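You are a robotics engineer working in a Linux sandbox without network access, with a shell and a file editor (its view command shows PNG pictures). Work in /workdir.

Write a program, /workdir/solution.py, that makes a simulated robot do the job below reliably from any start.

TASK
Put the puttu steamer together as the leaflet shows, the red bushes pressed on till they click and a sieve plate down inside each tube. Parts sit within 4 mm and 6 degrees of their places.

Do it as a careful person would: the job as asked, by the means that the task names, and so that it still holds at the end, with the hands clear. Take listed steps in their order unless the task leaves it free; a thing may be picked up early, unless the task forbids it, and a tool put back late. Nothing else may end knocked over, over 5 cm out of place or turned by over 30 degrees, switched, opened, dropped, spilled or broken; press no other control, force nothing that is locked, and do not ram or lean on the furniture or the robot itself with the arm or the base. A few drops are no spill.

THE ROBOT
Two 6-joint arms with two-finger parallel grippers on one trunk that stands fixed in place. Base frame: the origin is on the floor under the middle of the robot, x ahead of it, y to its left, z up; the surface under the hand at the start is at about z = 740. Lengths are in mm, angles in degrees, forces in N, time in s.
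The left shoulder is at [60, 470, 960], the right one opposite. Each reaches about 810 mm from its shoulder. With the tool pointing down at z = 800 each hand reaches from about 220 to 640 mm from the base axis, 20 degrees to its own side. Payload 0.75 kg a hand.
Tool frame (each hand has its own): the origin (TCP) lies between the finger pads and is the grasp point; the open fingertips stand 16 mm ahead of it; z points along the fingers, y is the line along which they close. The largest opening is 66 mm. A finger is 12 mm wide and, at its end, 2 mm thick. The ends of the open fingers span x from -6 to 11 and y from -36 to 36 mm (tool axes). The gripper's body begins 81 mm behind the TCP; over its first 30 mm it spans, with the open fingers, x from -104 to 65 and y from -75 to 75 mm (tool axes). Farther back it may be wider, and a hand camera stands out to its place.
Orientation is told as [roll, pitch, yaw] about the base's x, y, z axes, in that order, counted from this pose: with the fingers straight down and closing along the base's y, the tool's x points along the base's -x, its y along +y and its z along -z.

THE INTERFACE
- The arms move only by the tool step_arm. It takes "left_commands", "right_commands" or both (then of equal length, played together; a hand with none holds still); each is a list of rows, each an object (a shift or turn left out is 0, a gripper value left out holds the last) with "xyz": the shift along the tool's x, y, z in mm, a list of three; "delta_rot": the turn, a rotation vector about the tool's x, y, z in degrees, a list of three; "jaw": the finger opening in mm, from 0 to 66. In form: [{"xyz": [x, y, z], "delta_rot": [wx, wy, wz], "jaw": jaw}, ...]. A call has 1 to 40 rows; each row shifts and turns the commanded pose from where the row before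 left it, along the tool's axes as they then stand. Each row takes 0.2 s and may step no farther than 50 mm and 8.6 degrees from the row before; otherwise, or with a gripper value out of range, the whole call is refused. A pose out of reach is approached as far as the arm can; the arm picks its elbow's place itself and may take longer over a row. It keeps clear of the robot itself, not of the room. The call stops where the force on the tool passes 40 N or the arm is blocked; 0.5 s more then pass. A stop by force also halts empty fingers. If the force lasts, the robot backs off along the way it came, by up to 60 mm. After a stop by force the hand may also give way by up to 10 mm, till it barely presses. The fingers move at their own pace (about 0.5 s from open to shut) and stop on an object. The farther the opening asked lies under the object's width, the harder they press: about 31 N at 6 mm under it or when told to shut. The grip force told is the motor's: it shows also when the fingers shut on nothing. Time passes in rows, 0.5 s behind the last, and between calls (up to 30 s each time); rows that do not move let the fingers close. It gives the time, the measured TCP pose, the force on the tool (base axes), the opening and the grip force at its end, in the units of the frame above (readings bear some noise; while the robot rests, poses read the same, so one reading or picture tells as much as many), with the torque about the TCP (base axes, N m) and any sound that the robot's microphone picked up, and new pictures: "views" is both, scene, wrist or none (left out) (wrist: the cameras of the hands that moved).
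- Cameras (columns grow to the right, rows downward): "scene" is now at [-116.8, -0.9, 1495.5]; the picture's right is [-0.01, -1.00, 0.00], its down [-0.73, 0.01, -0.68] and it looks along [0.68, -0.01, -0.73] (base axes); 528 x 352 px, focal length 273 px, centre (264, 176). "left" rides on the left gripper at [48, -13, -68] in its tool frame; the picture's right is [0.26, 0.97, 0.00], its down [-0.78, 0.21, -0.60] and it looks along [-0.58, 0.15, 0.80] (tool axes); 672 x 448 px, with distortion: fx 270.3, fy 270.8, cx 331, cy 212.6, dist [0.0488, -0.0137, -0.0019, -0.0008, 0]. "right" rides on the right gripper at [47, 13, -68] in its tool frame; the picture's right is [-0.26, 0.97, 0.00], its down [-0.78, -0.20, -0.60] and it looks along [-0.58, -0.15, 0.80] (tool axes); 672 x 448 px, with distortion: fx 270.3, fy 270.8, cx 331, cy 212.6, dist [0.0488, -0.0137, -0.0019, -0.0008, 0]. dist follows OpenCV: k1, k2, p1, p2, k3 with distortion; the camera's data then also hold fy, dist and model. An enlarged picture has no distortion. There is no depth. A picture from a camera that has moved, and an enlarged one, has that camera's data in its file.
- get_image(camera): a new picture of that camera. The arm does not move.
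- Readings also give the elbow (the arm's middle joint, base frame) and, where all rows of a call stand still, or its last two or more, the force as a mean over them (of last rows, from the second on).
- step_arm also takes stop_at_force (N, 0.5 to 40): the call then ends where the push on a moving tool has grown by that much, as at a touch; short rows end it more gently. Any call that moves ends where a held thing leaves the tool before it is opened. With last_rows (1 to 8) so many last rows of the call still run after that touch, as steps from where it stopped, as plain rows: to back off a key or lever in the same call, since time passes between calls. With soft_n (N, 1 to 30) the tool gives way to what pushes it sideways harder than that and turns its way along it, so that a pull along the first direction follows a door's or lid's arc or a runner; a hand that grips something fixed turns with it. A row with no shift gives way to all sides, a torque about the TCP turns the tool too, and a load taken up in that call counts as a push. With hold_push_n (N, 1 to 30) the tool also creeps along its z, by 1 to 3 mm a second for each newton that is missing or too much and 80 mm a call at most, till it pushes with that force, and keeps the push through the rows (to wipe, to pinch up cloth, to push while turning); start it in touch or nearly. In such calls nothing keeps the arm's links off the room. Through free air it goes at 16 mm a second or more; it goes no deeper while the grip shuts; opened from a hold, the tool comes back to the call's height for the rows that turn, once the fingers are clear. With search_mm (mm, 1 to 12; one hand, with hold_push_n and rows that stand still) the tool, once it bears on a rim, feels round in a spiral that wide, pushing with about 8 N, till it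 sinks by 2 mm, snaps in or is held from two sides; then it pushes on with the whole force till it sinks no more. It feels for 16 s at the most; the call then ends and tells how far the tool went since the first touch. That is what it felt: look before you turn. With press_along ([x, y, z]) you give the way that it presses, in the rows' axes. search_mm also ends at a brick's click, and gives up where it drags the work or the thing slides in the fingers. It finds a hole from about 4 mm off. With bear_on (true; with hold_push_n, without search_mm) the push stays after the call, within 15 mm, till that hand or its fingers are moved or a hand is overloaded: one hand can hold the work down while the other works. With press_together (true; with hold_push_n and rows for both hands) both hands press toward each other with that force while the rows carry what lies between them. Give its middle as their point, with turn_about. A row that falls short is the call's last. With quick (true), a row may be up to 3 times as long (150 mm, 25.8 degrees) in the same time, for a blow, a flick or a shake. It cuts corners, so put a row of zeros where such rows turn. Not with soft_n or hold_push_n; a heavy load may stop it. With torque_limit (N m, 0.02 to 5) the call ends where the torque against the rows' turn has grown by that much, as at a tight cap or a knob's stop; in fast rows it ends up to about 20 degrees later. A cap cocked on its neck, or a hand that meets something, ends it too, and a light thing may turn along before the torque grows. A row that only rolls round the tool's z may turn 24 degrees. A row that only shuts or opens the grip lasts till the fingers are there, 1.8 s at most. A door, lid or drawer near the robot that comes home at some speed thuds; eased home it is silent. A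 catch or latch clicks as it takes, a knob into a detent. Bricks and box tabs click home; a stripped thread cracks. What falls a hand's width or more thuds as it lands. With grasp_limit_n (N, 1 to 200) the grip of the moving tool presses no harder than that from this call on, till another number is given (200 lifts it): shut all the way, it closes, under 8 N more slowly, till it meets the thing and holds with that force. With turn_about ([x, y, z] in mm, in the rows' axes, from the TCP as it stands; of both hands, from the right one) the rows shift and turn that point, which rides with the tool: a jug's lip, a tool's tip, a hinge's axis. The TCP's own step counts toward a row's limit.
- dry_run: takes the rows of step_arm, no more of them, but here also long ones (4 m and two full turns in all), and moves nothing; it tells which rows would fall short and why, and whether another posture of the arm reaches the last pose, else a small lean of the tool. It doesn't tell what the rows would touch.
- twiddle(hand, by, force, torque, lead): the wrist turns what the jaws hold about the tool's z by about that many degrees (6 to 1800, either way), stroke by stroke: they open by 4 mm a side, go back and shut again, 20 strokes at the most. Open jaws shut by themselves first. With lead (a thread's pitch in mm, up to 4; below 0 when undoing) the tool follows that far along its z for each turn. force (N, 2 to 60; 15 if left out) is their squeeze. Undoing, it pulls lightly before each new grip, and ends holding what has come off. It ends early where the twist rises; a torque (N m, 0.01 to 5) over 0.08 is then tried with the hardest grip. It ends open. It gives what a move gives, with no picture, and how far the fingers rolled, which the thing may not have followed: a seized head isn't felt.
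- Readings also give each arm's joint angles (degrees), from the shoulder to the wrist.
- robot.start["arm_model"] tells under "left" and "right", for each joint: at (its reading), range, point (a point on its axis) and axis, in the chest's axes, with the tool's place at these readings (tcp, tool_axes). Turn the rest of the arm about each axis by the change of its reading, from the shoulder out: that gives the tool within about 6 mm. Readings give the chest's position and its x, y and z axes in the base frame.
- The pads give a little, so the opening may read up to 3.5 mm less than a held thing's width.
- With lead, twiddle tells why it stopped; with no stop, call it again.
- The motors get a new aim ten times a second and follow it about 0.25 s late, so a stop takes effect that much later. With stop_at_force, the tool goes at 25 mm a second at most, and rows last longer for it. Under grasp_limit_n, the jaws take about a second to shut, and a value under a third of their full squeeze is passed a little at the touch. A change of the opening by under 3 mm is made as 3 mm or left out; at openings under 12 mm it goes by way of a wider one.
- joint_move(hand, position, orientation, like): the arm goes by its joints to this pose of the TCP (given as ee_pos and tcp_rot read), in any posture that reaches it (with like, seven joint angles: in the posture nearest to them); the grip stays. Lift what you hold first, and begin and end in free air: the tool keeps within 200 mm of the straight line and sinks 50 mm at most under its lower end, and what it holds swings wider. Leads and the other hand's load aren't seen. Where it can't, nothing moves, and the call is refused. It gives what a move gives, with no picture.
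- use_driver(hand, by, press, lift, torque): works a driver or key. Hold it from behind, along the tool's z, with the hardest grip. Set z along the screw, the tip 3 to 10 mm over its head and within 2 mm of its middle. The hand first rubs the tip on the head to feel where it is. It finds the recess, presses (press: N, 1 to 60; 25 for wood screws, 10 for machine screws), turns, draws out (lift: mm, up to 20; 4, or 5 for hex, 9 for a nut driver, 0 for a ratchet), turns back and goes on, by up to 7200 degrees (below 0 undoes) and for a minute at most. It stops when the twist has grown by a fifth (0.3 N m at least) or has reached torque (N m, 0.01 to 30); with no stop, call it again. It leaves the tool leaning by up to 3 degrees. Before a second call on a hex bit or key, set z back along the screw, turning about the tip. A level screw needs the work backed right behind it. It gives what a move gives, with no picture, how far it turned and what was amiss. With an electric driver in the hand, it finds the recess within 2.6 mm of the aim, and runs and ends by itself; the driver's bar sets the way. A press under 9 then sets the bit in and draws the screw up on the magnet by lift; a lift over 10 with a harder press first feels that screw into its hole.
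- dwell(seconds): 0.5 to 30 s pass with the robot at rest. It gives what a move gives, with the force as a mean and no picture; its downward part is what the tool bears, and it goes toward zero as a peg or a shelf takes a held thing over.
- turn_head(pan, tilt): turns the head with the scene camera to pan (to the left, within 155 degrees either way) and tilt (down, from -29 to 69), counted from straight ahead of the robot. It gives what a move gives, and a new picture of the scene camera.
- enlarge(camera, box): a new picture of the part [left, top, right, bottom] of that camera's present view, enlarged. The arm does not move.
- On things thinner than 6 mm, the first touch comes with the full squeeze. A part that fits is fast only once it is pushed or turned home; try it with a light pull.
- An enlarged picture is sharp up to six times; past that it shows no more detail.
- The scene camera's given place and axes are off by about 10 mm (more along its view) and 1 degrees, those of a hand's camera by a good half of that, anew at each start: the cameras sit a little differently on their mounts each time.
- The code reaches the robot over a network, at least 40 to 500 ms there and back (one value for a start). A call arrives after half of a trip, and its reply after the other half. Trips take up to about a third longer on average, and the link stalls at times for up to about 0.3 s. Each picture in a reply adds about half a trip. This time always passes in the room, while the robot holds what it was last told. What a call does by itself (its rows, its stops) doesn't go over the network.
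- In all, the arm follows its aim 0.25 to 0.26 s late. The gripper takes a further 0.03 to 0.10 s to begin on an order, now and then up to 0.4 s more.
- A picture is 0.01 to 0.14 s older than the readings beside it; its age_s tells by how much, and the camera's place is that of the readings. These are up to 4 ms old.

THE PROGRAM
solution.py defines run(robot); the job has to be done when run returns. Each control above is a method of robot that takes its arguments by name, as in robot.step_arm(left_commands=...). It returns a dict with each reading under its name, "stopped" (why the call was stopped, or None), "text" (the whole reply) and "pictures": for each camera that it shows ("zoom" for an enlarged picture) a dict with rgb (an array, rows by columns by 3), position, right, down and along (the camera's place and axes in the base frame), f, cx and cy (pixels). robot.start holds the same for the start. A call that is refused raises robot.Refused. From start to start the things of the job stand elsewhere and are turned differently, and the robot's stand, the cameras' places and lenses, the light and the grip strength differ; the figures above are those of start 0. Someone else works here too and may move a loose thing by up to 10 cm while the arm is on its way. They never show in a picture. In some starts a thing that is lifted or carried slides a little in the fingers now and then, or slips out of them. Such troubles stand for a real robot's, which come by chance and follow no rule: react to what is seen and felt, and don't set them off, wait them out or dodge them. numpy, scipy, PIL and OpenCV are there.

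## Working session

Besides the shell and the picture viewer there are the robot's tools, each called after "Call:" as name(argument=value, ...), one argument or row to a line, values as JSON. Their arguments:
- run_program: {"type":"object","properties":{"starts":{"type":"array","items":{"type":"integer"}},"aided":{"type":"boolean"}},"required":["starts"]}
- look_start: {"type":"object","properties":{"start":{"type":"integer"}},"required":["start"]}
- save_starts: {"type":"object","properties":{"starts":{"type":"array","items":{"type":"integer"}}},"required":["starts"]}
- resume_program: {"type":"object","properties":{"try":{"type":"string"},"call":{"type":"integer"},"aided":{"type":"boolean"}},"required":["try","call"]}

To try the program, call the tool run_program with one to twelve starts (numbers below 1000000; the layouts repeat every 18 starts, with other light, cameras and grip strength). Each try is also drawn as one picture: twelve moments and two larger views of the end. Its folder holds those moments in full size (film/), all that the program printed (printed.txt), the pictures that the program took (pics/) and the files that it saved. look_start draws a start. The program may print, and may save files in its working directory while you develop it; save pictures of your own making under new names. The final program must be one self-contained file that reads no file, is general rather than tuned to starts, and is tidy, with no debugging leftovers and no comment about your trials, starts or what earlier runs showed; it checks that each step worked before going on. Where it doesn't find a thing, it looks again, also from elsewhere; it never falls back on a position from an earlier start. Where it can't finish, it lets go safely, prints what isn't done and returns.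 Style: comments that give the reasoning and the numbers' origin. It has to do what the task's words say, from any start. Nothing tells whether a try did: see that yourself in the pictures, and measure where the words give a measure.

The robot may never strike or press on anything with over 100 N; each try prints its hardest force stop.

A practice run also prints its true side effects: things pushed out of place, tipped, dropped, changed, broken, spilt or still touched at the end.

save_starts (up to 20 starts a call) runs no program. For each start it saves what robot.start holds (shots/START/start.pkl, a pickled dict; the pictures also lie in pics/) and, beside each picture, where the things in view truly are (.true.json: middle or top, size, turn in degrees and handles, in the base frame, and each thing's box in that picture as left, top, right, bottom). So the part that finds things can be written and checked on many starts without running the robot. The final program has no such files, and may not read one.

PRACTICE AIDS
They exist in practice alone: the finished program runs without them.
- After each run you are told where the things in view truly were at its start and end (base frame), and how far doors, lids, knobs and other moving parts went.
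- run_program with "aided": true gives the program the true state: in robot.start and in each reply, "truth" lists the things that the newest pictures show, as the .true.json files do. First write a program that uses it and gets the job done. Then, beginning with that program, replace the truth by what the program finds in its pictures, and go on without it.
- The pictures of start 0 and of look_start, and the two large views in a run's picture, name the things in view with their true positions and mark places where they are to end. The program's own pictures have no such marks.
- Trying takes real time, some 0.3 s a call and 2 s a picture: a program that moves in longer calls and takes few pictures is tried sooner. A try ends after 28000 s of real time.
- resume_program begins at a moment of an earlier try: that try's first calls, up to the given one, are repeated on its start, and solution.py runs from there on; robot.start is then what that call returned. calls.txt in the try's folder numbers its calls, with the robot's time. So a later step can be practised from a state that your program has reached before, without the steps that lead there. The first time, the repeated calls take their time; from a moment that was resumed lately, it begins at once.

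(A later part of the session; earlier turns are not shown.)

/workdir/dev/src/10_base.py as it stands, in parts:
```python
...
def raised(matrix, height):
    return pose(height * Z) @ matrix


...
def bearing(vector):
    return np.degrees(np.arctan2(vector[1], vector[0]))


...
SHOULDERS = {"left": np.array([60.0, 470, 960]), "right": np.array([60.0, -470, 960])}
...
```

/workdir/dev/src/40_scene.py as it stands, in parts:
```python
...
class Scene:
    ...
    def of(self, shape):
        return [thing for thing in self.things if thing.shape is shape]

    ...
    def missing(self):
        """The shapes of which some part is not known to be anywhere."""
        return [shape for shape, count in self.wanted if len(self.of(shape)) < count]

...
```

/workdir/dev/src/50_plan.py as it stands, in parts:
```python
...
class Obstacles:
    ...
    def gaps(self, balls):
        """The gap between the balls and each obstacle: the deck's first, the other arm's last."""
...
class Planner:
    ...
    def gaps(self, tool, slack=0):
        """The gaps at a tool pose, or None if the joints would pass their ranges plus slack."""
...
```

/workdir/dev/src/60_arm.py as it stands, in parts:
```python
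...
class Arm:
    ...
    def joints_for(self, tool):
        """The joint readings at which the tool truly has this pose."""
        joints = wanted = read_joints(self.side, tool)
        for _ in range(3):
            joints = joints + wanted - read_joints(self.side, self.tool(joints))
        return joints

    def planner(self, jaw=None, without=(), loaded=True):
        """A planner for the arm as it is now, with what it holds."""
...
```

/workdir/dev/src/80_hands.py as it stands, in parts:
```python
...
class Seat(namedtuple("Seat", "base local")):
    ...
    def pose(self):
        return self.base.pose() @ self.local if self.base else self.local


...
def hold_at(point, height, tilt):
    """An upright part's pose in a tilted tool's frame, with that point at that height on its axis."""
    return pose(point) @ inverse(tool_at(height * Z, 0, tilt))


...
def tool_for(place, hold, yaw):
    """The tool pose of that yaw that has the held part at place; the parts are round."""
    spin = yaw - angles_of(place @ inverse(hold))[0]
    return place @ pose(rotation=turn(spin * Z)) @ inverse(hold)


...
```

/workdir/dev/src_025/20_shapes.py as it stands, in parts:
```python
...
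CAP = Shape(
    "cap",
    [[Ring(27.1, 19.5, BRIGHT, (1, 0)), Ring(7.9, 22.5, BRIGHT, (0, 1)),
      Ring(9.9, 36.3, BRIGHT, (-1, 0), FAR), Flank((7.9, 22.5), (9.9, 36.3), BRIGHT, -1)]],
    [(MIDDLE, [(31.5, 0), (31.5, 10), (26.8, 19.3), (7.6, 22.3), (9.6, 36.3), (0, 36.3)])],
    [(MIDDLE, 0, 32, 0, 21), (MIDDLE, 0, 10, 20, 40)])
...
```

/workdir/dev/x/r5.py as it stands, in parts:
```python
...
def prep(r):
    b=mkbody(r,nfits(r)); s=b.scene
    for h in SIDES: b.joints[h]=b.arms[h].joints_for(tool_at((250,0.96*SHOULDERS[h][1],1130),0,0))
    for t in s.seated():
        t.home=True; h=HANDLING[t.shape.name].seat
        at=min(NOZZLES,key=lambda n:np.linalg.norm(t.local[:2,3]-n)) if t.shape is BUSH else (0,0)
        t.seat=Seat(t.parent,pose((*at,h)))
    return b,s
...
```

```bash
cd /workdir && cat dev/src/40_scene.py dev/rec.py
```

```text
# -------------------------------------------------------------------- what is where, and how surely

class Frame:
    """A pose relative to a parent frame, perhaps through a joint, that is known only roughly.
    Its six errors (three shifts, three turns, in its own axes) are part of the scene's state."""

    def __init__(self, scene, parent, local, spread, joint=None):
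        self.parent, self.local, self.joint = parent, local, joint
        self.errors = slice(6 * len(scene.frames), 6 * len(scene.frames) + 6)
        scene.frames.append(self)
        scene.covariance = np.pad(scene.covariance, (0, 6))
        scene.loosen(self, spread)

    def chain(self, joints=None):
        """The frames from the base to this one, each with its pose."""
        chain = self.parent.chain(joints) if self.parent else []
        above = chain[-1][1] if chain else np.eye(4)
        if self.joint:
            side, number = self.joint
            above = above @ pose(rotation=turn(joints[side][number] * AXES[number]))
        return chain + [(self, above @ self.local)]

    def pose(self, joints=None):
        return self.chain(joints)[-1][1]

    def twists(self, joints, size):
        """How each error of the scene shifts this frame and turns it about the base's origin."""
        twists = np.zeros((6, size))
        for frame, place in self.chain(joints):
            twists[:, frame.errors] = twist_of(place)
        return twists


def twist_of(place):
    axes = place[:3, :3]
    return np.block([[axes, np.radians(np.cross(place[:3, 3], axes.T).T)],
                     [np.zeros((3, 3)), np.radians(axes)]])


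class Thing(Frame):
    """A part or the leaflet. Its parent is None on the table, a hand's grip, or what it sits on."""

    def __init__(self, scene, shape, place, spread):
        super().__init__(scene, None, place, spread)
        self.shape, self.squash = shape, np.eye(4)
        self.seat, self.clicked, self.home = None, False, False
        scene.things.append(self)


def on_table(shift, yaw=0):
    """The spread of something that stands flat."""
    return shift, shift, 0.2, 0.1, 0.1, yaw


class Sight(namedtuple("Sight", "due found")):
    """How many of a thing's edge points should have shown in some views, and how many did."""

    @property
    def share(self):
        return self.found / max(self.due, 15)

    @property
    def gone(self):
        return self.due >= 20 and self.share < 0.3


class Scene:
    """One joint estimate of the things' places and of the errors of the arms and cameras: a
    Kalman filter whose measurements are the things' edges in pictures."""

    # What one picture can tell about a thing at best, as the shapes are no more exact than that.
    SHAPE_SPREAD = np.array([0.2, 0.2, 0.3, 0.25, 0.25, 0.25])
    # The readings' errors as the robot's description gives them, laid on the frame before each
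    # joint: some mm at the base and the fingers, degrees in the joints and most in the wrist.
    ARM_SPREADS = ((4, 4, 4, 0.1, 0.1, 1.5), (0, 0, 0, 0, 1.5, 0), (0.5, 0.5, 0.5, 0, 1.5, 0),
                   (0.5, 0.5, 0.5, 0, 0, 4), (0, 0, 0, 0, 3, 0), (0, 0, 0, 0, 0, 4),
                   (2, 2, 3, 0, 0, 0))

    def __init__(self, head, mounts):
        self.frames, self.things, self.covariance = [], [], np.zeros((0, 0))
        self.wanted, self.known_table = KIT, None
        self.cameras = {"scene": Frame(self, None, head, (6, 6, 10, 1, 1, 1))}
        self.tools, self.grips = {}, {}
        for side in SIDES:
            frame = Frame(self, None, pose(SHOULDERS[side]), self.ARM_SPREADS[0])
            for number, link in enumerate(LINKS):
                frame = Frame(self, frame, pose(link), self.ARM_SPREADS[number + 1], (side, number))
            self.tools[side] = frame
            self.cameras[side] = Frame(self, frame, mounts[side], (4, 4, 7, 0.6, 0.6, 0.6))
            self.grips[side] = Frame(self, frame, np.eye(4), np.zeros(6))

    def loosen(self, frame, spread):
        """The frame may have moved by about so much."""
        self.covariance[frame.errors, frame.errors] += np.diag(np.square(spread))

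    def put(self, frame, parent, local, spread):
        """The frame is known anew, whatever was known of it before."""
        frame.parent, frame.local = parent, local
        self.covariance[frame.errors] = self.covariance[:, frame.errors] = 0
        self.loosen(frame, spread)

    def correct(self, errors):
        for frame in self.frames:
            error = errors[frame.errors]
            frame.local = frame.local @ pose(error[:3], turn(error[3:]))

    def of(self, shape):
        return [thing for thing in self.things if thing.shape is shape]

    def loose(self):
        return [thing for thing in self.things if thing.parent is None and thing.shape is not LEAFLET]

    def seated(self):
        return [thing for thing in self.things if isinstance(thing.parent, Thing)]

    def on(self, thing):
        return [other for other in self.things if other.parent is thing]

    def forget(self, thing):
        """The thing is not where it was believed to be, and so neither is what sat on it."""
        self.things.remove(thing)
        for other in self.on(thing):
            self.forget(other)

    def missing(self):
        """The shapes of which some part is not known to be anywhere."""
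        return [shape for shape, count in self.wanted if len(self.of(shape)) < count]

    def robot_balls(self, side, joints, jaw):
        return arm_balls(side, joints[side], self.tools[side].pose(joints), hand_balls(jaw))

    def hidden(self, joints, jaws, eye, points):
        """Which points lie behind the things, the arms or the deck."""
        with np.errstate(all="ignore"):
            share = (DECK_FRONT + 2 - points[:, 0]) / (eye[0] - points[:, 0])
            hidden = (share > 0) & (share < 1) & (
                points[:, 2] + share * (eye[2] - points[:, 2]) < DECK_TOP + 2)
        for side in SIDES:
            balls = self.robot_balls(side, joints, jaws[side])
            balls[:, 3] = 1.1 * balls[:, 3] + 1  # to close the gaps between them
            outside = np.linalg.norm(balls[:, :3] - eye, axis=1) > balls[:, 3] + 4
            hidden |= behind_balls(balls[outside], points, eye)
        for thing in self.things:
            if thing.shape.skins:
                place = thing.pose(joints)
                radius, top = size_of(thing.shape)
                bound = np.r_[carry(place, top / 2 * Z), np.hypot(radius, top / 2)]
                near = ~hidden & behind_balls(bound[None], points, eye)
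                hidden[near] = behind_skins(thing.shape, carry(inverse(place), points[near]),
                                            carry(inverse(place), eye))
        return hidden

    def sights(self, views, fingers):
        """For each thing in each view: its visible edges, and how the errors move it there."""
        sights, size = [], len(self.covariance)
        for view in views:
            camera = self.cameras[view.camera]
            eye = camera.pose(view.joints)
            shown = []
            for thing in self.things:
                edges = Edges(thing.shape, thing.pose(view.joints) @ thing.squash, view, eye)
                if thing.shape is SIEVE and isinstance(thing.parent, Thing):
                    edges = edges.only(edges.cue == BRIGHT)  # its plate shows only against the table
                shown.append((thing, edges.only(edges.ahead & view.inside(edges.pixel))))
            hidden = self.hidden(view.joints, view.jaws, eye[:3, 3],
                                 np.vstack([edges.point for _, edges in shown]))
            masks = np.split(~hidden, np.cumsum([len(edges) for _, edges in shown]))
            shown = [(thing, edges.only(mask)) for (thing, edges), mask in zip(shown, masks)]
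            if fingers and view.camera in SIDES:
                tool = self.tools[view.camera]
                edges = Edges(fingertips(view.jaws[view.camera]), tool.pose(view.joints), view, eye)
                shown.append((tool, edges.only(view.inside(edges.pixel))))
            camera_twists = camera.twists(view.joints, size)
            sights += [(view, frame, edges, frame.twists(view.joints, size) - camera_twists)
                       for frame, edges in shown if len(edges) >= 10]
        return sights

    def match(self, views, fingers):
        """Brings the estimate within a pixel or two of the views, from as far off as its spread
        allows. Each patch is sought over its whole range; the patches are then taken one by one,
        each narrowing the range of the rest. Several are tried as the first."""
        slopes, maps, noises = [], [], []
        for view, _, edges, twists in self.sights(views, fingers):
            for number in np.unique(edges.patch):
                patch = edges.only(edges.patch == number)
                if len(patch) >= 10:
                    slope = patch.twist_slope().mean(0) @ twists
                    spread = np.sqrt(np.diag(slope @ self.covariance @ slope.T).max())
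                    found = view.shift_scores(patch, int(min(3.5 * spread + 3, 90)))
                    slopes.append(slope)
                    # About a third of a patch's points meet some edge by chance.
                    maps.append((found - 0.35 * len(patch)) * min(1, 50 / len(patch)))
                    # An arc or a line tells little along itself.
                    noises.append(np.linalg.inv(patch.normal.T @ patch.normal / len(patch)
                                                + 0.002 * np.eye(2)))
        if not maps:
            return
        gain = self.covariance @ np.vstack(slopes).T
        spreads = np.vstack(slopes) @ gain
        order = list(np.argsort([-scores.max() for scores in maps]))
        tries = [take_in_turn([first] + [n for n in order if n != first], maps, noises, spreads)
                 for first in order[:5]]
        self.correct(gain @ max(tries, key=lambda one: one[0])[1])

    def fit(self, views, search=True, fingers=False, since=None):
        """Takes the views into the estimate. Gives a Sight for each thing. With since, a state
        from snapshot, all that was learned after it is replaced by these views."""
        places, covariance = since or self.snapshot()
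        if search:
            self.match(views, fingers)
        size = len(covariance)
        for reach in (5, 4, 3, 2, 2):
            weight, pull, counts = np.zeros((size, size)), np.zeros(size), {}
            for view, frame, edges, twists in self.sights(views, fingers):
                offset, sure = view.nearest_edges(edges, reach)
                counts[frame] = counts.get(frame, 0) + np.array(
                    [len(edges), (sure * (np.abs(offset) < 1)).sum()])
                slope = np.einsum("ni,nij->nj", edges.normal, edges.twist_slope())
                # Edges are good to half a pixel; those that lie far off belong to something else.
                weighted = slope.T * sure / (1 + (3 * offset / reach) ** 2) ** 2 / 0.5**2
                slack = twist_of(frame.pose(view.joints)) * self.SHAPE_SPREAD
                weighted = np.linalg.solve(np.eye(6) + weighted @ slope @ slack @ slack.T, weighted)
                weight += twists.T @ (weighted @ slope) @ twists
                pull += twists.T @ (weighted @ offset)
            moves = np.array([inverse(old) @ frame.local for old, frame in zip(places, self.frames)])
            moved = np.c_[moves[:, :3, 3], turn_vector(moves[:, :3, :3])].ravel()
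            after = np.linalg.solve(np.eye(size) + covariance @ weight, covariance)
            self.correct(after @ (pull + weight @ moved) - moved)
        self.covariance = (after + after.T) / 2
        return {thing: Sight(*counts.get(thing, (0, 0))) for thing in self.things}

    def snapshot(self):
        return [frame.local for frame in self.frames], self.covariance.copy()

    def restore(self, snapshot):
        places, covariance = snapshot
        self.covariance = covariance.copy()
        for frame, place in zip(self.frames, places):
            frame.local = place

    def fit_doubting(self, views, doubts):
        """As fit. But each doubt (frame, spread, thing) says that this frame may have jumped by so
        much; that is taken as true if clearly more of that thing's edges are then found."""
        start = self.snapshot()
        best = self.fit(views), self.snapshot()
        for frame, spread, thing in doubts:
            if best[0][thing].share < 0.7:
                self.restore(start)
                self.loosen(frame, spread)
                sights = self.fit(views)
                if sights[thing].share > 0.4 and sights[thing].found > 1.3 * best[0][thing].found + 5:
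                    debug("jumped", thing.shape.name, best[0][thing], sights[thing])
                    best = sights, self.snapshot()
        self.restore(best[1])
        return best[0]

    def scan(self, view, shape, box, step, yaws=None, height=TABLE):
        """Slides a shape over a box (x from, x to, y from, y to) of the table. Gives the best
        places as (share of its edges found, pose), the best first."""
        eye = self.cameras[view.camera].pose(view.joints)
        to_camera, found = inverse(eye), []
        # Over a block of 12 x 12 steps the same edges show, and run the same way.
        offsets = np.array(list(product(np.arange(-5.5, 6) * step, repeat=2))) @ [X, Y]
        blocks = [np.arange(low + 6 * step, high + 6 * step, 12 * step)
                  for low, high in (box[:2], box[2:])]
        for x, y, yaw in product(*blocks, yaws or shape.yaws):
            place = pose((x, y, height), turn(yaw * Z))
            edges = Edges(shape, place, view, eye)
            edges = edges.only(~behind_skins(shape, carry(inverse(place), edges.point),
                                             carry(inverse(place), eye[:3, 3])))
            if not (edges.ahead.all() and view.inside(edges.pixel).any()):
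                continue
            pixels = view.project(carry(to_camera, edges.point)[:, None] + offsets @ eye[:3, :3])
            pixels = np.clip(pixels + 0.5, 0, view.size - 1).astype(int)
            shares = np.mean([edge_map[at[:, 1], at[:, 0]]
                              for edge_map, at in zip(view.edge_maps(edges), pixels)], axis=0) / 255
            found.append((shares.max(), pose(offsets[shares.argmax()]) @ place))
        return sorted(found, key=lambda one: -one[0])


def take_in_turn(order, maps, noises, spreads):
    """Gives each patch in turn its likeliest shift, given those before it. Returns the total
    evidence, and weights w such that spreads @ w are the shifts that all patches then have."""
    total, taken, shifts = 0, [], []
    expected, left = np.zeros(len(spreads)), spreads.copy()
    noise = np.zeros_like(spreads)
    for number in order:
        rows = [2 * number, 2 * number + 1]
        noise[np.ix_(rows, rows)] = noises[number]
        spread = left[np.ix_(rows, rows)] + noises[number]
        (a, b), (_, c) = sharpness = np.linalg.inv(spread)
        steps = np.arange(len(maps[number])) - len(maps[number]) // 2
        du, dv = steps - expected[rows[0]], steps[:, None] - expected[rows[1]]
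        evidence = maps[number] - (a * du**2 + 2 * b * du * dv + c * dv**2) / 2
        v, u = np.unravel_index(evidence.argmax(), evidence.shape)
        # The wider the range, the likelier a match by chance.
        worth = evidence[v, u] - np.log(np.linalg.det(spread) / np.linalg.det(noises[number])) / 2
        if worth > 0:
            gain = left[:, rows] @ sharpness
            expected += gain @ (steps[[u, v]] - expected[rows])
            left -= gain @ left[rows]
            total, taken, shifts = total + worth, taken + rows, shifts + list(steps[[u, v]])
    weights = np.zeros(len(spreads))
    weights[taken] = np.linalg.solve((spreads + noise)[np.ix_(taken, taken)], shifts)
    return total, weights




# ---- dev recorder
import pickle as _pk, time as _time
np.set_printoptions(precision=2,suppress=True,linewidth=200)
_LOG=[]; _R=None
class _Proxy:
    def __init__(s,r): s.r=r; s.start=r.start; s.Refused=r.Refused; s.n=0; s.truth=[]; s.t=0; s.tag=''; s.f=open('replies.txt','w')
    def __getattr__(s,name):
        def f(**k):
            s.n+=1; r=getattr(s.r,name)(**k); s.t=r.get('time_s',s.t)
            if r.get('truth'): s.truth=r['truth']; _LOG.append(('truth',s.n,r['truth']))
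            import re
            for l in r['text'].split('\n'):
                if name not in('enlarge','get_image') and l and not re.match(r"(time_s|left_|right_|chest|head pan|left joints|right joints)",l): debug('>>',l[:300])
            if 'left_ee_pos' in r: s.last=r; s.f.write(f"{s.n} {name} t={s.t} "+' '.join(f"{h[0]}:{r[h+'_ee_pos']} F{r[h+'_wrist_force']} w{r[h+'_gripper_width']} g{r[h+'_grip_force']}" for h in SIDES)+'\n'); s.f.flush()
            return r
        return f
_init=View.__init__
def _vinit(s,picture,*a):
    _init(s,picture,*a); s.n=_R.n if _R else 0
    s.png=cv2.imencode('.png',picture['rgb'],[cv2.IMWRITE_PNG_COMPRESSION,1])[1].tobytes(); s.meta={k:v for k,v in picture.items() if k!='rgb'}
View.__init__=_vinit
def _dump_view(v): return dict(png=v.png,meta=v.meta,camera=v.camera,joints=v.joints,jaws=v.jaws,n=v.n)
def _dump_scene(s):
    ix={id(f):i for i,f in enumerate(s.frames)}
    return dict(frames=[(ix.get(id(f.parent)),f.local,f.shape.name if isinstance(f,Thing) else None,f in s.things) for f in s.frames],cov=s.covariance.astype(np.float64).copy())
_NF=[0]; _IN=[0]
def _wrap(fn):
    def f(s,views,*a,**k):
        before=_dump_scene(s); _IN[0]+=1; out=fn(s,views,*a,**k); _IN[0]-=1
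        if _R and not _IN[0]:
            _NF[0]+=1; _pk.dump(dict(before=before,after=_dump_scene(s),views=[_dump_view(v) for v in views],n=_R.n,truth=_R.truth),open(f'fit{_NF[0]:03d}.pkl','wb'))
        return out
    return f
Scene.fit=_wrap(Scene.fit); Scene.fit_doubting=_wrap(Scene.fit_doubting)
_TN={'steamer pot':'pot','nozzle lid':'lid','rubber bush':'bush','puttu tube':'tube','sieve plate':'sieve','vented cap':'cap','leaflet':'leaflet'}
_DF=open('debug.txt','w'); _TF=open('track.txt','w')
def debug(*a): print(f'[{_R.n}]',*a,file=_DF,flush=True)
def trace(kind,*a):
    if kind=='track':
        arm,tool,point,before,wanted,posture=a; due=carry(tool,point); e=carry(arm.tool(),point)-due; ac=unit(np.cross(Z,due-SHOULDERS[arm.side])); rad=np.cross(ac,Z); e=np.array([e@rad,e@ac,e[2]])
        _LOG.append(('track',_R.n,arm.side,tool,point,e,before,wanted,read_joints(arm.side,arm.aim),arm.body.joints[arm.side],arm.droop,_R.tag))
        print(f"[{_R.n}]    z={due[2]:.1f} e",np.round(e,1),'droop',arm.droop,'F',_R.last[arm.side+'_wrist_force'][2],'w',arm.body.jaws[arm.side],file=_TF,flush=True)
    if kind=='inspect':
        body,part,counts=a; pot=body.scene.of(POT)[0]
        def rel(t):
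            e,x=_err(body,t); g=_err(body,pot)[0]
            if g is not None: _G[0]=g
            return '' if e is None else f"err{np.round(e-_G[0],1)} true tilt {x.get('tilt')} foot {x.get('foot_top_z')}"
        debug(f'fit{_NF[0]}',part.shape.name,rel(part),f"lean {lean_of(part.pose(body.joints)):.1f} z {part.pose(body.joints)[2,3]:.1f}",'|',' '.join(f"{'*'*(f is part)}{f.shape.name}:{c[1]/c[0]:.2f}/{c[0]:.0f}" for f,c in counts.items() if c[0] and (f is part or c[1]/c[0]<0.5)))
_G=[0]
def _err(body,t):
    P=t.pose(body.joints); c=carry(P,size_of(t.shape)[1]/2*Z); T=[x for x in _R.truth if _TN.get(x['name'])==t.shape.name]
    if not T: return None,None
    x=min(T,key=lambda x:np.linalg.norm(c-x['centre'])); return c-x['centre'],x
def report(body):
    for a in body.arms.values(): a.park()
    _R.get_image(camera='scene')
    debug('missing',[s.name for s in body.scene.missing()],'errs',' '.join(f"{t.shape.name}{np.round(_err(body,t)[0],1)}" for t in body.scene.things if t.shape is not LEAFLET and _err(body,t)[0] is not None))
    for h in SIDES: debug(h,'tool',body.scene.tools[h].local[:3,3]-LINKS[5],'cam',body.scene.cameras[h].local[:3,3])
_run=run
def run(robot):
    global _R
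    _R=_Proxy(robot); t=_time.process_time()
    try: _run(_R)
    except Exception as e:
        import traceback; debug(traceback.format_exc()); print('EXC',repr(e))
    finally: _pk.dump(_LOG,open('log.pkl','wb')); print('cpu',round(_time.process_time()-t),'calls',_R.n)
_MODE=[0]
def wrench(arm,tool,point,r):
    s=arm.side; _LOG.append(('wrench',_R.n,s,None if arm.aim is None else read_joints(s,arm.aim),arm.body.joints[s],r[s+'_wrist_force'],r[s+'_torque']))
    debug('press e',np.round(carry(arm.tool(),point)-carry(tool,point),1),'rot',np.round(turn_vector(arm.tool()[:3,:3]@tool[:3,:3].T),1),'F',r[s+'_wrist_force'],'T',r[s+'_torque'],'w',arm.body.jaws[s],[k for k in r if not k.startswith(('left','right','chest','head','time'))] if _MODE[0]==2 else '')
```

```bash
cd /workdir/dev && cat x/r5.py sub.py && cat x/env3.py | head -40 && ls ../runs | tail -30 && df -h /workdir | tail -1
```

```text
import sys; sys.path.insert(0,'/workdir/dev')
from off import *
import time
def prep(r):
    b=mkbody(r,nfits(r)); s=b.scene
    for h in SIDES: b.joints[h]=b.arms[h].joints_for(tool_at((250,0.96*SHOULDERS[h][1],1130),0,0))
    for t in s.seated():
        t.home=True; h=HANDLING[t.shape.name].seat
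        at=min(NOZZLES,key=lambda n:np.linalg.norm(t.local[:2,3]-n)) if t.shape is BUSH else (0,0)
        t.seat=Seat(t.parent,pose((*at,h)))
    return b,s
if __name__=='__main__':
  for r in ('025_start5','025_start7'):
    b,s=prep(r); shape,seat=next_step(s); parts=[p for p in s.loose() if p.shape is shape]
    t=time.time()
    for a in b.arms.values(): print(a.side,stance_costs(a,parts[0],parts[0].pose(),15).round(1),stance_costs(a,parts[0],seat.pose(),15).round(1))
    choose_route(b,parts,seat); print(time.time()-t)
def sub(f,a,b):
    s=open('/workdir/dev/src/'+f).read(); assert s.count(a)==1,(f,a,s.count(a)); open('/workdir/dev/src/'+f,'w').write(s.replace(a,b))
def between(f,a,b,new):
    s=open('/workdir/dev/src/'+f).read(); i=s.index(a); j=s.index(b,i) if b else len(s); open('/workdir/dev/src/'+f,'w').write(s[:i]+new+s[j:])
from r5 import *
b,s=prep('027_start10'); arm=b.arms['right']
part=max(s.of(CAP),key=lambda t:np.linalg.norm(t.pose()[:2,3]-SHOULDERS['right'][:2]))
pl=arm.planner(0); names=['deck','floor','trunk','wall','l','l','s','s']+[t.shape.name for t in s.things for _ in t.shape.bulk]+['arm']
for tilt in (43,52,61):
  for yaw in (15,30,45):
    tool=tool_for(pose(part.pose()[:3,3]+22*turn(210*Z)[:,0]+6*Z),hold_at(FINGERTIP,20.3,tilt),yaw)
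    g=pl.gaps(tool,slack=1800); j=arm.joints_for(tool); g2=pl.gaps(pose(45*turn(210*Z)[:,0])@tool,slack=1800)
    print(tilt,yaw,j.round(1),g.min().round(),names[g.argmin()],g2.min().round(),names[g2.argmin()])
print([(a,room_at(s,part,(part.pose()[:3,3]+45*turn(a*Z)[:,0])[:2])) for a in range(0,360,30)])
020_start0
021_start1
021_start3
021_start4
022_start0
022_start1
022_start3
022_start4
023_start3
024_start0
024_start1
024_start3
024_start4
025_start10
025_start11
025_start2
025_start5
025_start6
025_start7
025_start8
025_start9
026_start7
027_start10
027_start28
027_start7
028_start25
028_start43
028_start61
028_start7
028_start79
/dev/vda        252G  5.4G   76G   7% /
```

```bash
cd /workdir/dev && cat off.py && cat src/20_shapes.py
```

```text
"""offline tools: load recorded fits, draw overlays"""
import glob,pickle,sys,os
exec(''.join(open(f).read() for f in sorted(glob.glob('/workdir/dev/src/*.py'))))
def debug(*a): print(*a)
def trace(*a): pass
np.set_printoptions(precision=2,suppress=True,linewidth=200)
SH={s.name:s for s in(POT,LID,BUSH,TUBE,SIEVE,CAP,LEAFLET)}
TN={'steamer pot':'pot','nozzle lid':'lid','rubber bush':'bush','puttu tube':'tube','sieve plate':'sieve','vented cap':'cap','leaflet':'leaflet'}
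def mkview(d):
    rgb=cv2.imdecode(np.frombuffer(d['png'],np.uint8),1); v=View({**d['meta'],'rgb':rgb},d['camera'],d['joints'],d['jaws']); v.rgb=rgb; v.n=d['n']; return v
def mkscene(d):
    s=Scene(np.eye(4),{h:np.eye(4) for h in SIDES})
    for p,l,name,live in d['frames'][len(s.frames):]:
        t=Thing(s,SH[name],l,np.zeros(6))
        if not live: s.things.remove(t)
    for f,(p,l,name,live) in zip(s.frames,d['frames']): f.parent=None if p is None else s.frames[p]; f.local=l
    s.covariance=d['cov'].copy(); return s
def rundir(r): return r if '/' in str(r) else glob.glob(f'/workdir/runs/*{r}')[-1]
def load(r,n,when='before'):
    d=pickle.load(open(f'{rundir(r)}/fit{n:03d}.pkl','rb')); return mkscene(d[when]),[mkview(v) for v in d['views']],d
def nfits(r): return len(glob.glob(rundir(r)+'/fit*.pkl'))
def overlay(s,v,k=1,fingers=False,crop=None):
    img=cv2.resize((255*(v.rgb[:,:,::-1]/255.)**0.75).astype(np.uint8),None,fx=k,fy=k,interpolation=cv2.INTER_CUBIC)
    for _,f,e,_ in s.sights([v],fingers) if s else ():
        o,w=v.nearest_edges(e,2)
        for p,a,b in zip(e.pixel,o,w): cv2.circle(img,tuple(np.round(((p+0.5)*k-0.5)*16).astype(int).tolist()),12,(0,255,0) if b>.4 and abs(a)<1 else (255,0,255),-1,cv2.LINE_AA,4)
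    return img if crop is None else img[int(crop[1]*k):int(crop[3]*k),int(crop[0]*k):int(crop[2]*k)]
def sheet(ims,cols=3,w=None,out='/workdir/pics/a.png'):
    w=w or ims[0].shape[1]; h=int(w*ims[0].shape[0]/ims[0].shape[1]); ims=[cv2.resize(i,(w,h),interpolation=cv2.INTER_AREA) for i in ims]
    while len(ims)%cols: ims.append(ims[0]*0)
    cv2.imwrite(out,np.vstack([np.hstack(ims[k:k+cols]) for k in range(0,len(ims),cols)]))
def truth0(r):
    T={}
    for e in pickle.load(open(rundir(r)+'/log.pkl','rb')):
        if e[0]=='truth':
            for t in e[2]: T.setdefault((TN.get(t['name']),tuple(t['centre'])),t)
    return T
def cs(c): return ' '.join(f"{getattr(getattr(f,'shape',0),'name','tip')}:{c[1]/c[0]:.2f}/{c[0]:.0f}" for f,c in c.items() if c[0])
def mkbody(r,n,when='after'):
    s,vs,d=load(r,n,when); b=object.__new__(Body); b.scene=s; b.joints=dict(vs[0].joints); b.jaws=dict(vs[0].jaws); b.arms={h:Arm(b,h) for h in SIDES}
    for t in s.things:
        for a in b.arms.values():
            if t.parent is a.grip: a.held=t
    s.known_table=cv2.convexHull(np.float32([t.pose()[:2,3] for t in load(r,24)[0].things if t.shape is not LEAFLET and t.parent is None]))
    return b
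# ----------------------------------------------------------------------------------- the parts
# Each part is told in its own frame: the origin in the middle of its foot, z up. The sizes were
# measured on close pictures. Only edges are listed that show in any light; the bare steel sides
# mirror the table and hardly show.

BRIGHT, WARM = 0, 1  # what changes across an edge: the brightness, or red against green and blue
# A circle; fall is the way (outward, upward) in which the cue falls across it. Some show only on
# the side that is NEAR the camera, or FAR from it.
NEAR, FAR = 1, -1
Ring = namedtuple("Ring", "radius height cue fall side at", defaults=[0, (0, 0)])
# The two outlines of a cone from (radius, height) low to high; fall is +1 outward, -1 inward.
Flank = namedtuple("Flank", "low high cue fall")
Line = namedtuple("Line", "start end cue fall")
# patches: groups of edges that are sought as one. skins: (at, profile) of surfaces of revolution
# that hide things. bulk: (at, inner radius, outer radius, from height, to height) to keep off.
Shape = namedtuple("Shape", "name patches skins bulk yaws", defaults=[(), (), (0,)])

MIDDLE = (0, 0)
NOZZLES = [tuple(46.9 * turn(angle * Z)[:2, 0]) for angle in (90, 210, 330)]

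POT = Shape(
    "pot",
    [[Ring(83.3, 79.5, BRIGHT, (1, 0)), Ring(80.1, 79.5, BRIGHT, (-1, 0))]],
    [(MIDDLE, [(0, 0), (72, 0), (86, 14), (91, 35), (83, 79), (80.4, 79)])],
    [(MIDDLE, 0, 91, 0, 60), (MIDDLE, 80, 87, 60, 80)])
LID = Shape(
    "lid",
    [[Ring(85, 10.4, BRIGHT, (1, 0))],
     [Ring(8.5, 12, BRIGHT, (0, 1)), Ring(10.8, 40, BRIGHT, (-1, 0), FAR),
      Flank((8.5, 12), (10.8, 40), BRIGHT, -1)]]
    + [[Ring(12.15, 27, BRIGHT, (-1, 0), at=at)] for at in NOZZLES],
    [(MIDDLE, [(84.5, 6), (84.5, 10.2), (8.2, 11.5), (10.5, 40), (0, 40)])]
    + [(at, [(14.5, 10.4), (14.5, 26), (0, 26)]) for at in NOZZLES],
    [(MIDDLE, 0, 85, 0, 12), (MIDDLE, 0, 11, 10, 44)] + [(at, 0, 15, 10, 27) for at in NOZZLES],
    range(0, 120, 4))
BUSH = Shape(
    "bush",
    [[Ring(24.2, 2.5, WARM, (1, 0)), Ring(24.3, 13.3, WARM, (1, 0), FAR),
      Ring(23.6, 13.2, BRIGHT, (1, 0), NEAR), Ring(14.9, 2.2, WARM, (-1, 0)),
      Ring(15.4, 14, BRIGHT, (-1, 0)), Flank((24.4, 1.5), (24.4, 12.8), WARM, 1)]],
    [(MIDDLE, [(15.6, 1.5), (24.1, 1.5), (24.1, 12.8), (22.2, 14.5), (16.8, 14.5), (15.6, 13.5),
               (15.6, 1.5)])],
    [(MIDDLE, 15, 24.5, 0, 15)])
TUBE = Shape(
    "tube",
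    [[Ring(25.9, 124.3, BRIGHT, (-1, 0)), Ring(28.3, 124.3, BRIGHT, (1, 0))],
     [Ring(29, 55.4, BRIGHT, (0, 1), NEAR), Ring(27.9, 94.9, BRIGHT, (0, -1), NEAR),
      Flank((29, 55.4), (29, 94.8), BRIGHT, -1)],
     [Ring(19.6, 18, BRIGHT, (-1, 0))]],
    [(MIDDLE, [(27.5, 0), (27.5, 124), (26.4, 124), (26.4, 0)])],
    [(MIDDLE, 26, 28, 0, 125), (MIDDLE, 0, 29, 0, 95)])
SIEVE = Shape(
    "sieve",
    [[Ring(24.4, 2, WARM, (-1, 0))], [Ring(5.1, 113.4, BRIGHT, (1, 0), FAR)]],
    [(MIDDLE, [(23.7, 1.8), (2, 1.8), (2, 101), (6.2, 101), (6.2, 113), (0, 113)])],
    [(MIDDLE, 0, 24.2, 0, 2), (MIDDLE, 0, 6.5, 0, 114)])
CAP = Shape(
    "cap",
    [[Ring(27.1, 19.5, BRIGHT, (1, 0)), Ring(7.9, 22.5, BRIGHT, (0, 1)),
      Ring(9.9, 36.3, BRIGHT, (-1, 0), FAR), Flank((7.9, 22.5), (9.9, 36.3), BRIGHT, -1)]],
    [(MIDDLE, [(31.5, 0), (31.5, 10), (26.8, 19.3), (7.6, 22.3), (9.6, 36.3), (0, 36.3)])],
    [(MIDDLE, 0, 32, 0, 21), (MIDDLE, 0, 10, 20, 40)])
# The leaflet's board, which leans back; its frame stands under the middle of its lower edge.
BOARD_WIDTH, BOARD_TOP, BOARD_DEPTH = 420.0, 135 * X + 265 * Z, 193.0
LEAFLET = Shape(
    "leaflet",
    [[Line(-BOARD_WIDTH / 2 * Y, BOARD_WIDTH / 2 * Y, BRIGHT, -X)]
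     + [Line(way * BOARD_WIDTH / 2 * Y, way * BOARD_WIDTH / 2 * Y + 0.4 * BOARD_TOP, BRIGHT, way * Y)
        for way in (-1, 1)]],
    yaws=range(-40, 41, 2))


KIT = ((POT, 1), (LID, 1), (BUSH, 3), (TUBE, 3), (CAP, 3), (SIEVE, 3))


def size_of(shape):
    """A part's radius and height."""
    return np.max([(outer, top) for _, _, outer, _, top in shape.bulk], 0)


def fingertips(jaw):
    """The outline of the fingers' ends as their own camera sees it, in the tool frame: front, tip
    and back, triangulated at several openings. The second figure counts from the pad outward."""
    lines = (((8.05, 1.76, 16), (12.3, 10.07, -4), -X), ((8, 0.2, 16), (-0.5, 0.05, 15.65), -Z),
             ((-2, 0.17, 14), (-9.1, 2.12, -6), X))
    return Shape("fingertips", [
        [Line(*(np.array([start, end]) + jaw / 2 * Y) * (1, way, 1), BRIGHT, fall)
         for start, end, fall in lines] for way in (-1, 1)])


def edge_points(edge, eye, scale):
    """Points along an edge as seen from eye, some 4 px apart (scale is in px per mm), with their
    tangents and the way that the cue falls."""
    if isinstance(edge, Ring):
        angles = np.linspace(0, 2 * np.pi, int(np.clip(1.5 * edge.radius * scale, 24, 80)), False)
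        out = np.outer(np.cos(angles), X) + np.outer(np.sin(angles), Y)
        out = out[edge.side * (out[:, :2] @ (eye[:2] - edge.at) - edge.radius) >= 0]
        return np.c_[edge.radius * out + (*edge.at, edge.height),
                     np.outer(out[:, 0], Y) - np.outer(out[:, 1], X),
                     edge.fall[0] * out + edge.fall[1] * Z]
    if isinstance(edge, Line):
        run = edge.end - edge.start
        count = int(np.clip(np.linalg.norm(run) * scale / 4, 3, 30))
        points = edge.start + np.outer(np.linspace(0.1, 0.9, count), run)
        return np.c_[points, np.tile(np.r_[unit(run), edge.fall], (count, 1))]
    (r0, h0), (r1, h1) = edge.low, edge.high
    cosine = (r0 + (r1 - r0) / (h1 - h0) * (eye[2] - h0)) / np.hypot(*eye[:2])
    lines = [np.empty((0, 9))]
    for way in (-1, 1) if abs(cosine) < 0.9 else ():
        out = turn((bearing(eye) + way * np.degrees(np.arccos(cosine))) * Z)[:, 0]
        line = Line(r0 * out + h0 * Z, r1 * out + h1 * Z, edge.cue, edge.fall * out)
        lines.append(edge_points(line, eye, scale))
    return np.vstack(lines)


def behind_skins(shape, points, eye):
    """Which points the shape hides from eye; all in the shape's frame."""
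    hidden = np.zeros(len(points), bool)
    length = np.linalg.norm(eye - points, axis=1, keepdims=True)
    ray = (eye - points) / length
    for at, profile in shape.skins:
        # Each piece of the profile is a cone; a flat one is given a tiny rise.
        start = points - (*at, 0)
        (r0, h0), (r1, h1) = np.transpose(profile[:-1]), np.transpose(profile[1:])
        h1 = h1 + 0.01 * (h0 == h1)
        slope = (r1 - r0) / (h1 - h0)
        radius, growth = r0 + slope * (start[:, 2:] - h0), slope * ray[:, 2:]
        a = (ray[:, :2] ** 2).sum(1, keepdims=True) - growth**2
        b = (start[:, :2] * ray[:, :2]).sum(1, keepdims=True) - radius * growth
        c = (start[:, :2] ** 2).sum(1, keepdims=True) - radius**2
        with np.errstate(all="ignore"):
            for way in (-1, 1):
                along = (way * np.sqrt(b * b - a * c) - b) / a
                height = start[:, 2:] + along * ray[:, 2:]
                hidden |= ((along > 0.7) & (along < length)
                           & ((height - h0) * (height - h1) < 0)).any(1)
    return hidden


def behind_balls(balls, points, eye):
    length = np.linalg.norm(points - eye, axis=1, keepdims=True)
    centres = balls[:, :3] - eye
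    along = ((points - eye) / length) @ centres.T
    nearest = np.clip(along, 0, length)
    return ((centres**2).sum(1) + nearest * (nearest - 2 * along) < balls[:, 3] ** 2).any(1)
```

```bash
cd /workdir/dev/x && cat > env4.py <<'E'
from r5 import *
for r in ('027_start10','027_start28','025_start10'):
    b,s=prep(r); arm=b.arms['right']
    part=max(s.of(CAP),key=lambda t:np.linalg.norm(t.pose()[:2,3]-SHOULDERS['right'][:2]))
    d=part.pose()[:2,3]-SHOULDERS['right'][:2]; print(r,np.linalg.norm(d).round(1),bearing(d).round(1))
    pl=arm.planner(36,without=[part])
    for pad in (9,12.5):
      for tilt in (48,52,56,60):
        tool=tool_for(part.pose(),hold_at(np.array([3,0,pad]),33,tilt),30)
        g=pl.gaps(tool,slack=1800); j=arm.joints_for(tool)
        print(pad,tilt,j.round(1),g.min().round(),arm.joints_for(raised(tool,65)).round(0))
E
python3 env4.py; cat dry2.py | head -40
```

```text
027_start10 744.2 32.0
9 48 [-31.2  73.1  31.8   0.6  28.2  -1.9] 9.0 [-31.  66.  33.   0.  34.  -1.]
9 52 [-31.2  70.5  39.4   2.6  19.3  -3.9] 8.0 [-31.  63.  41.   1.  25.  -3.]
9 56 [-31.3  69.1  44.6   7.3  11.5  -8.6] 1.0 [-31.  61.  47.   4.  17.  -5.]
9 60 [-31.3  68.4  48.5  29.6   4.7 -30.9] -14.0 [-31.  60.  52.  11.   9. -12.]
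12.5 48 [-31.2  71.5  34.6   0.7  27.   -2.1] 8.0 [-31.  65.  36.   0.  33.  -1.]
12.5 52 [-31.3  69.2  41.6   3.   18.3  -4.3] 7.0 [-31.  62.  43.   2.  24.  -3.]
12.5 56 [-31.3  67.9  46.6   8.3  10.7  -9.6] 1.0 [-31.  60.  49.   4.  16.  -6.]
12.5 60 [-31.3  67.4  50.4  38.4   4.1 -39.7] -14.0 [-31.  59.  53.  12.   9. -13.]
027_start28 743.6 32.2
9 48 [-31.6  69.7  38.2   1.6  25.2  -4.7] 9.0 [-32.  63.  39.   1.  31.  -4.]
9 52 [-31.6  67.7  44.5   4.5  16.9  -7.5] 8.0 [-32.  60.  46.   3.  22.  -6.]
9 56 [-31.7  66.7  49.2  11.9   9.4 -14.9] 1.0 [-32.  59.  51.   6.  15.  -9.]
9 60 [-31.7  66.3  52.7  59.6   3.5 -62.6] -14.0 [-32.  58.  55.  17.   8. -20.]
12.5 48 [-31.6  68.4  40.4   1.8  24.3  -4.9] 8.0 [-32.  62.  41.   1.  30.  -4.]
12.5 52 [-31.7  66.6  46.4   4.9  16.1  -7.9] 7.0 [-32.  59.  48.   3.  22.  -6.]
12.5 56 [-31.7  65.6  51.   13.4   8.7 -16.4] 1.0 [-32.  58.  53.   7.  14. -10.]
12.5 60 [-31.7  65.3  54.4  75.4   3.2 -78.5] -14.0 [-32.  57.  57.  19.   7. -22.]
025_start10 742.5 32.0
9 48 [-31.3  73.4  31.3   1.   28.3  -2.2] -90.0 [-31.  66.  33.   0.  34.  -2.]
9 52 [-31.3  70.7  38.9   3.2  19.4  -4.5] -90.0 [-31.  63.  41.   2.  25.  -3.]
9 56 [-31.4  69.3  44.2   8.2  11.6  -9.5] -89.0 [-31.  62.  47.   5.  17.  -6.]
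9 60 [-31.4  68.6  48.1  33.4   4.7 -34.7] -94.0 [-31.  61.  51.  12.   9. -13.]
12.5 48 [-31.3  71.8  34.1   1.2  27.1  -2.5] -87.0 [-31.  65.  35.   1.  33.  -2.]
12.5 52 [-31.3  69.4  41.2   3.6  18.4  -4.9] -87.0 [-31.  62.  43.   2.  24.  -3.]
12.5 56 [-31.4  68.1  46.2   9.2  10.8 -10.6] -87.0 [-31.  60.  49.   5.  16.  -6.]
12.5 60 [-31.4  67.6  50.   59.8   5.1 -61.1] -92.0 [-31.  60.  53.  13.   9. -15.]
import re,pickle
def run(robot):
    body=Body(robot); rng=np.random.default_rng(1); out=[]
    body.arms['left'].park()
    side='right'; arm=body.arms[side]
    start=tool_at((300,-100,1000),90,0); arm.command([read_joints(side,start)])
    for n in range(2500):
        p=np.array([rng.uniform(180,260),rng.uniform(-200,0),745]); yaw=rng.uniform(-180,180); tilt=rng.uniform(-5,40)
        if n%2: yaw=180+rng.uniform(-35,35); p[0]=rng.uniform(180,215); tilt=rng.uniform(-5,25)
        T=tool_at(p,yaw,tilt); q=read_joints(side,T)
        if leeway(q).min()<0: continue
        hb=hand_balls(60); W=carry(T,hb[:,:3]); g=np.hypot(np.maximum(W[:,0]-175,0),np.maximum(W[:,2]-833,0))-hb[:,3]
        if g.min()>16: continue
        away=pose((60,0,150))@T; qa=read_joints(side,away); q0=read_joints(side,arm.aim)
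        ways=[read_tool(side,q0+(qa-q0)*k/4) for k in range(1,5)]+[raised(T,h) for h in [130]+list(np.arange(64,-1,-2))]
        rows=[];A=arm.aim
        for B in ways: m=inverse(A)@B; rows.append({'xyz':m[:3,3].tolist(),'delta_rot':turn_vector(m[:3,:3]).tolist(),'jaw':60}); A=B
        try: r=robot.dry_run(**{side+'_commands':rows}); out.append((side,T,r['text']))
        except robot.Refused as e: out.append((side,T,'REF '+str(e)))
        if len(out)>=400: break
    pickle.dump(out,open('dry.pkl','wb')); print(len(out))
```

```bash
cd /workdir/dev/x && cat > env4.py <<'E'
from r5 import *
for r in ('027_start10','025_start10'):
    b,s=prep(r); arm=b.arms['right']
    print([(t.shape.name,t.pose()[:3,3].round().tolist()) for t in s.things]); print([m.name for m in s.missing()])
    part=max(s.of(CAP),key=lambda t:np.linalg.norm(t.pose()[:2,3]-SHOULDERS['right'][:2]))
    pl=arm.planner(36,without=[part])
    names=['deck','floor','trunk','wall','l','l','s','s']+[t.shape.name for t in s.things if t is not part for _ in t.shape.bulk]+['arm']
    for pad in (12.5,):
      for tilt in (52,56,60):
        tool=tool_for(part.pose(),hold_at(np.array([3,0,pad]),33,tilt),30)
        g=pl.gaps(tool,slack=1800); j=arm.joints_for(tool)
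        print(pad,tilt,j.round(1),[(names[k],g[k].round()) for k in np.argsort(g)[:4]])
E
python3 env4.py
```

```text
[('leaflet', [661.0, 220.0, 740.0]), ('bush', [261.0, 116.0, 740.0]), ('sieve', [387.0, -312.0, 740.0]), ('sieve', [288.0, -248.0, 740.0]), ('lid', [519.0, 237.0, 740.0]), ('bush', [312.0, 372.0, 740.0]), ('bush', [317.0, 219.0, 740.0]), ('tube', [307.0, -368.0, 740.0]), ('cap', [416.0, -156.0, 740.0]), ('tube', [501.0, -196.0, 740.0]), ('pot', [412.0, 12.0, 740.0]), ('tube', [499.0, -283.0, 740.0]), ('cap', [456.0, -461.0, 740.0]), ('cap', [691.0, -75.0, 740.0]), ('sieve', [565.0, -44.0, 740.0])]
[]
12.5 52 [-31.3  69.2  41.6   3.   18.3  -4.3] [('sieve', np.float64(7.0)), ('tube', np.float64(16.0)), ('floor', np.float64(27.0)), ('tube', np.float64(39.0))]
12.5 56 [-31.3  67.9  46.6   8.3  10.7  -9.6] [('tube', np.float64(1.0)), ('sieve', np.float64(7.0)), ('tube', np.float64(25.0)), ('floor', np.float64(27.0))]
12.5 60 [-31.3  67.4  50.4  38.4   4.1 -39.7] [('tube', np.float64(-14.0)), ('sieve', np.float64(7.0)), ('tube', np.float64(12.0)), ('floor', np.float64(22.0))]
[('leaflet', [659.0, 219.0, 741.0]), ('bush', [434.0, -31.0, 822.0]), ('sieve', [434.0, 52.0, 843.0]), ('lid', [410.0, 11.0, 812.0]), ('bush', [365.0, 11.0, 822.0]), ('bush', [434.0, 51.0, 823.0]), ('tube', [363.0, 11.0, 824.0]), ('cap', [416.0, -158.0, 740.0]), ('tube', [434.0, -30.0, 824.0]), ('pot', [410.0, 11.0, 740.0]), ('tube', [434.0, 52.0, 824.0]), ('cap', [455.0, -462.0, 740.0]), ('cap', [690.0, -77.0, 740.0]), ('sieve', [564.0, -45.0, 740.0])]
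['sieve']
12.5 52 [-31.3  69.4  41.2   3.6  18.4  -4.9] [('floor', np.float64(-87.0)), ('sieve', np.float64(7.0)), ('sieve', np.float64(57.0)), ('l', np.float64(58.0))]
12.5 56 [-31.4  68.1  46.2   9.2  10.8 -10.6] [('floor', np.float64(-87.0)), ('sieve', np.float64(7.0)), ('sieve', np.float64(52.0)), ('l', np.float64(58.0))]
12.5 60 [-31.4  67.6  50.   59.8   5.1 -61.1] [('floor', np.float64(-92.0)), ('sieve', np.float64(7.0)), ('sieve', np.float64(48.0)), ('l', np.float64(58.0))]
```

Call:
look_start(
  start=10,
)

```text
time_s: 0.0
left_ee_pos: [340.6, 96.5, 970.3]
left_tcp_rot: [0.7, 0.4, -0.1]
left_wrist_force: [-0.7, -0.1, 0.8]
left_torque: [0.02, 0.0, 0.0]
left_gripper_width: 65.9
left_grip_force: 0.1
left_joint angles: [53.1, 23.2, 0.0, 74.9, 0.0, 82.7, 53.0]
left_elbow: [163.9, 331.9, 1212.1]
right_ee_pos: [339.0, -244.4, 1041.1]
right_tcp_rot: [-0.2, 0.4, -0.1]
right_wrist_force: [-0.9, -0.8, -0.5]
right_torque: [-0.04, -0.02, 0.0]
right_gripper_width: 65.9
right_grip_force: 0.1
right_joint angles: [38.9, 0.3, 0.0, 93.3, 0.1, 86.9, 38.9]
right_elbow: [108.0, -431.8, 1260.0]
chest position: [-0.1, -0.0, 960.1]
chest axes: [[1.0, -0.0002, 0.0], [0.0002, 1.0, 0.0], [0.0, 0.0, 1.0]]
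head pan, tilt: [-7.6, 45.2]
pictures: runs/029_start10/pics/000_scene.png, runs/029_start10/pics/000_right.png, runs/029_start10/pics/000_left.png
```

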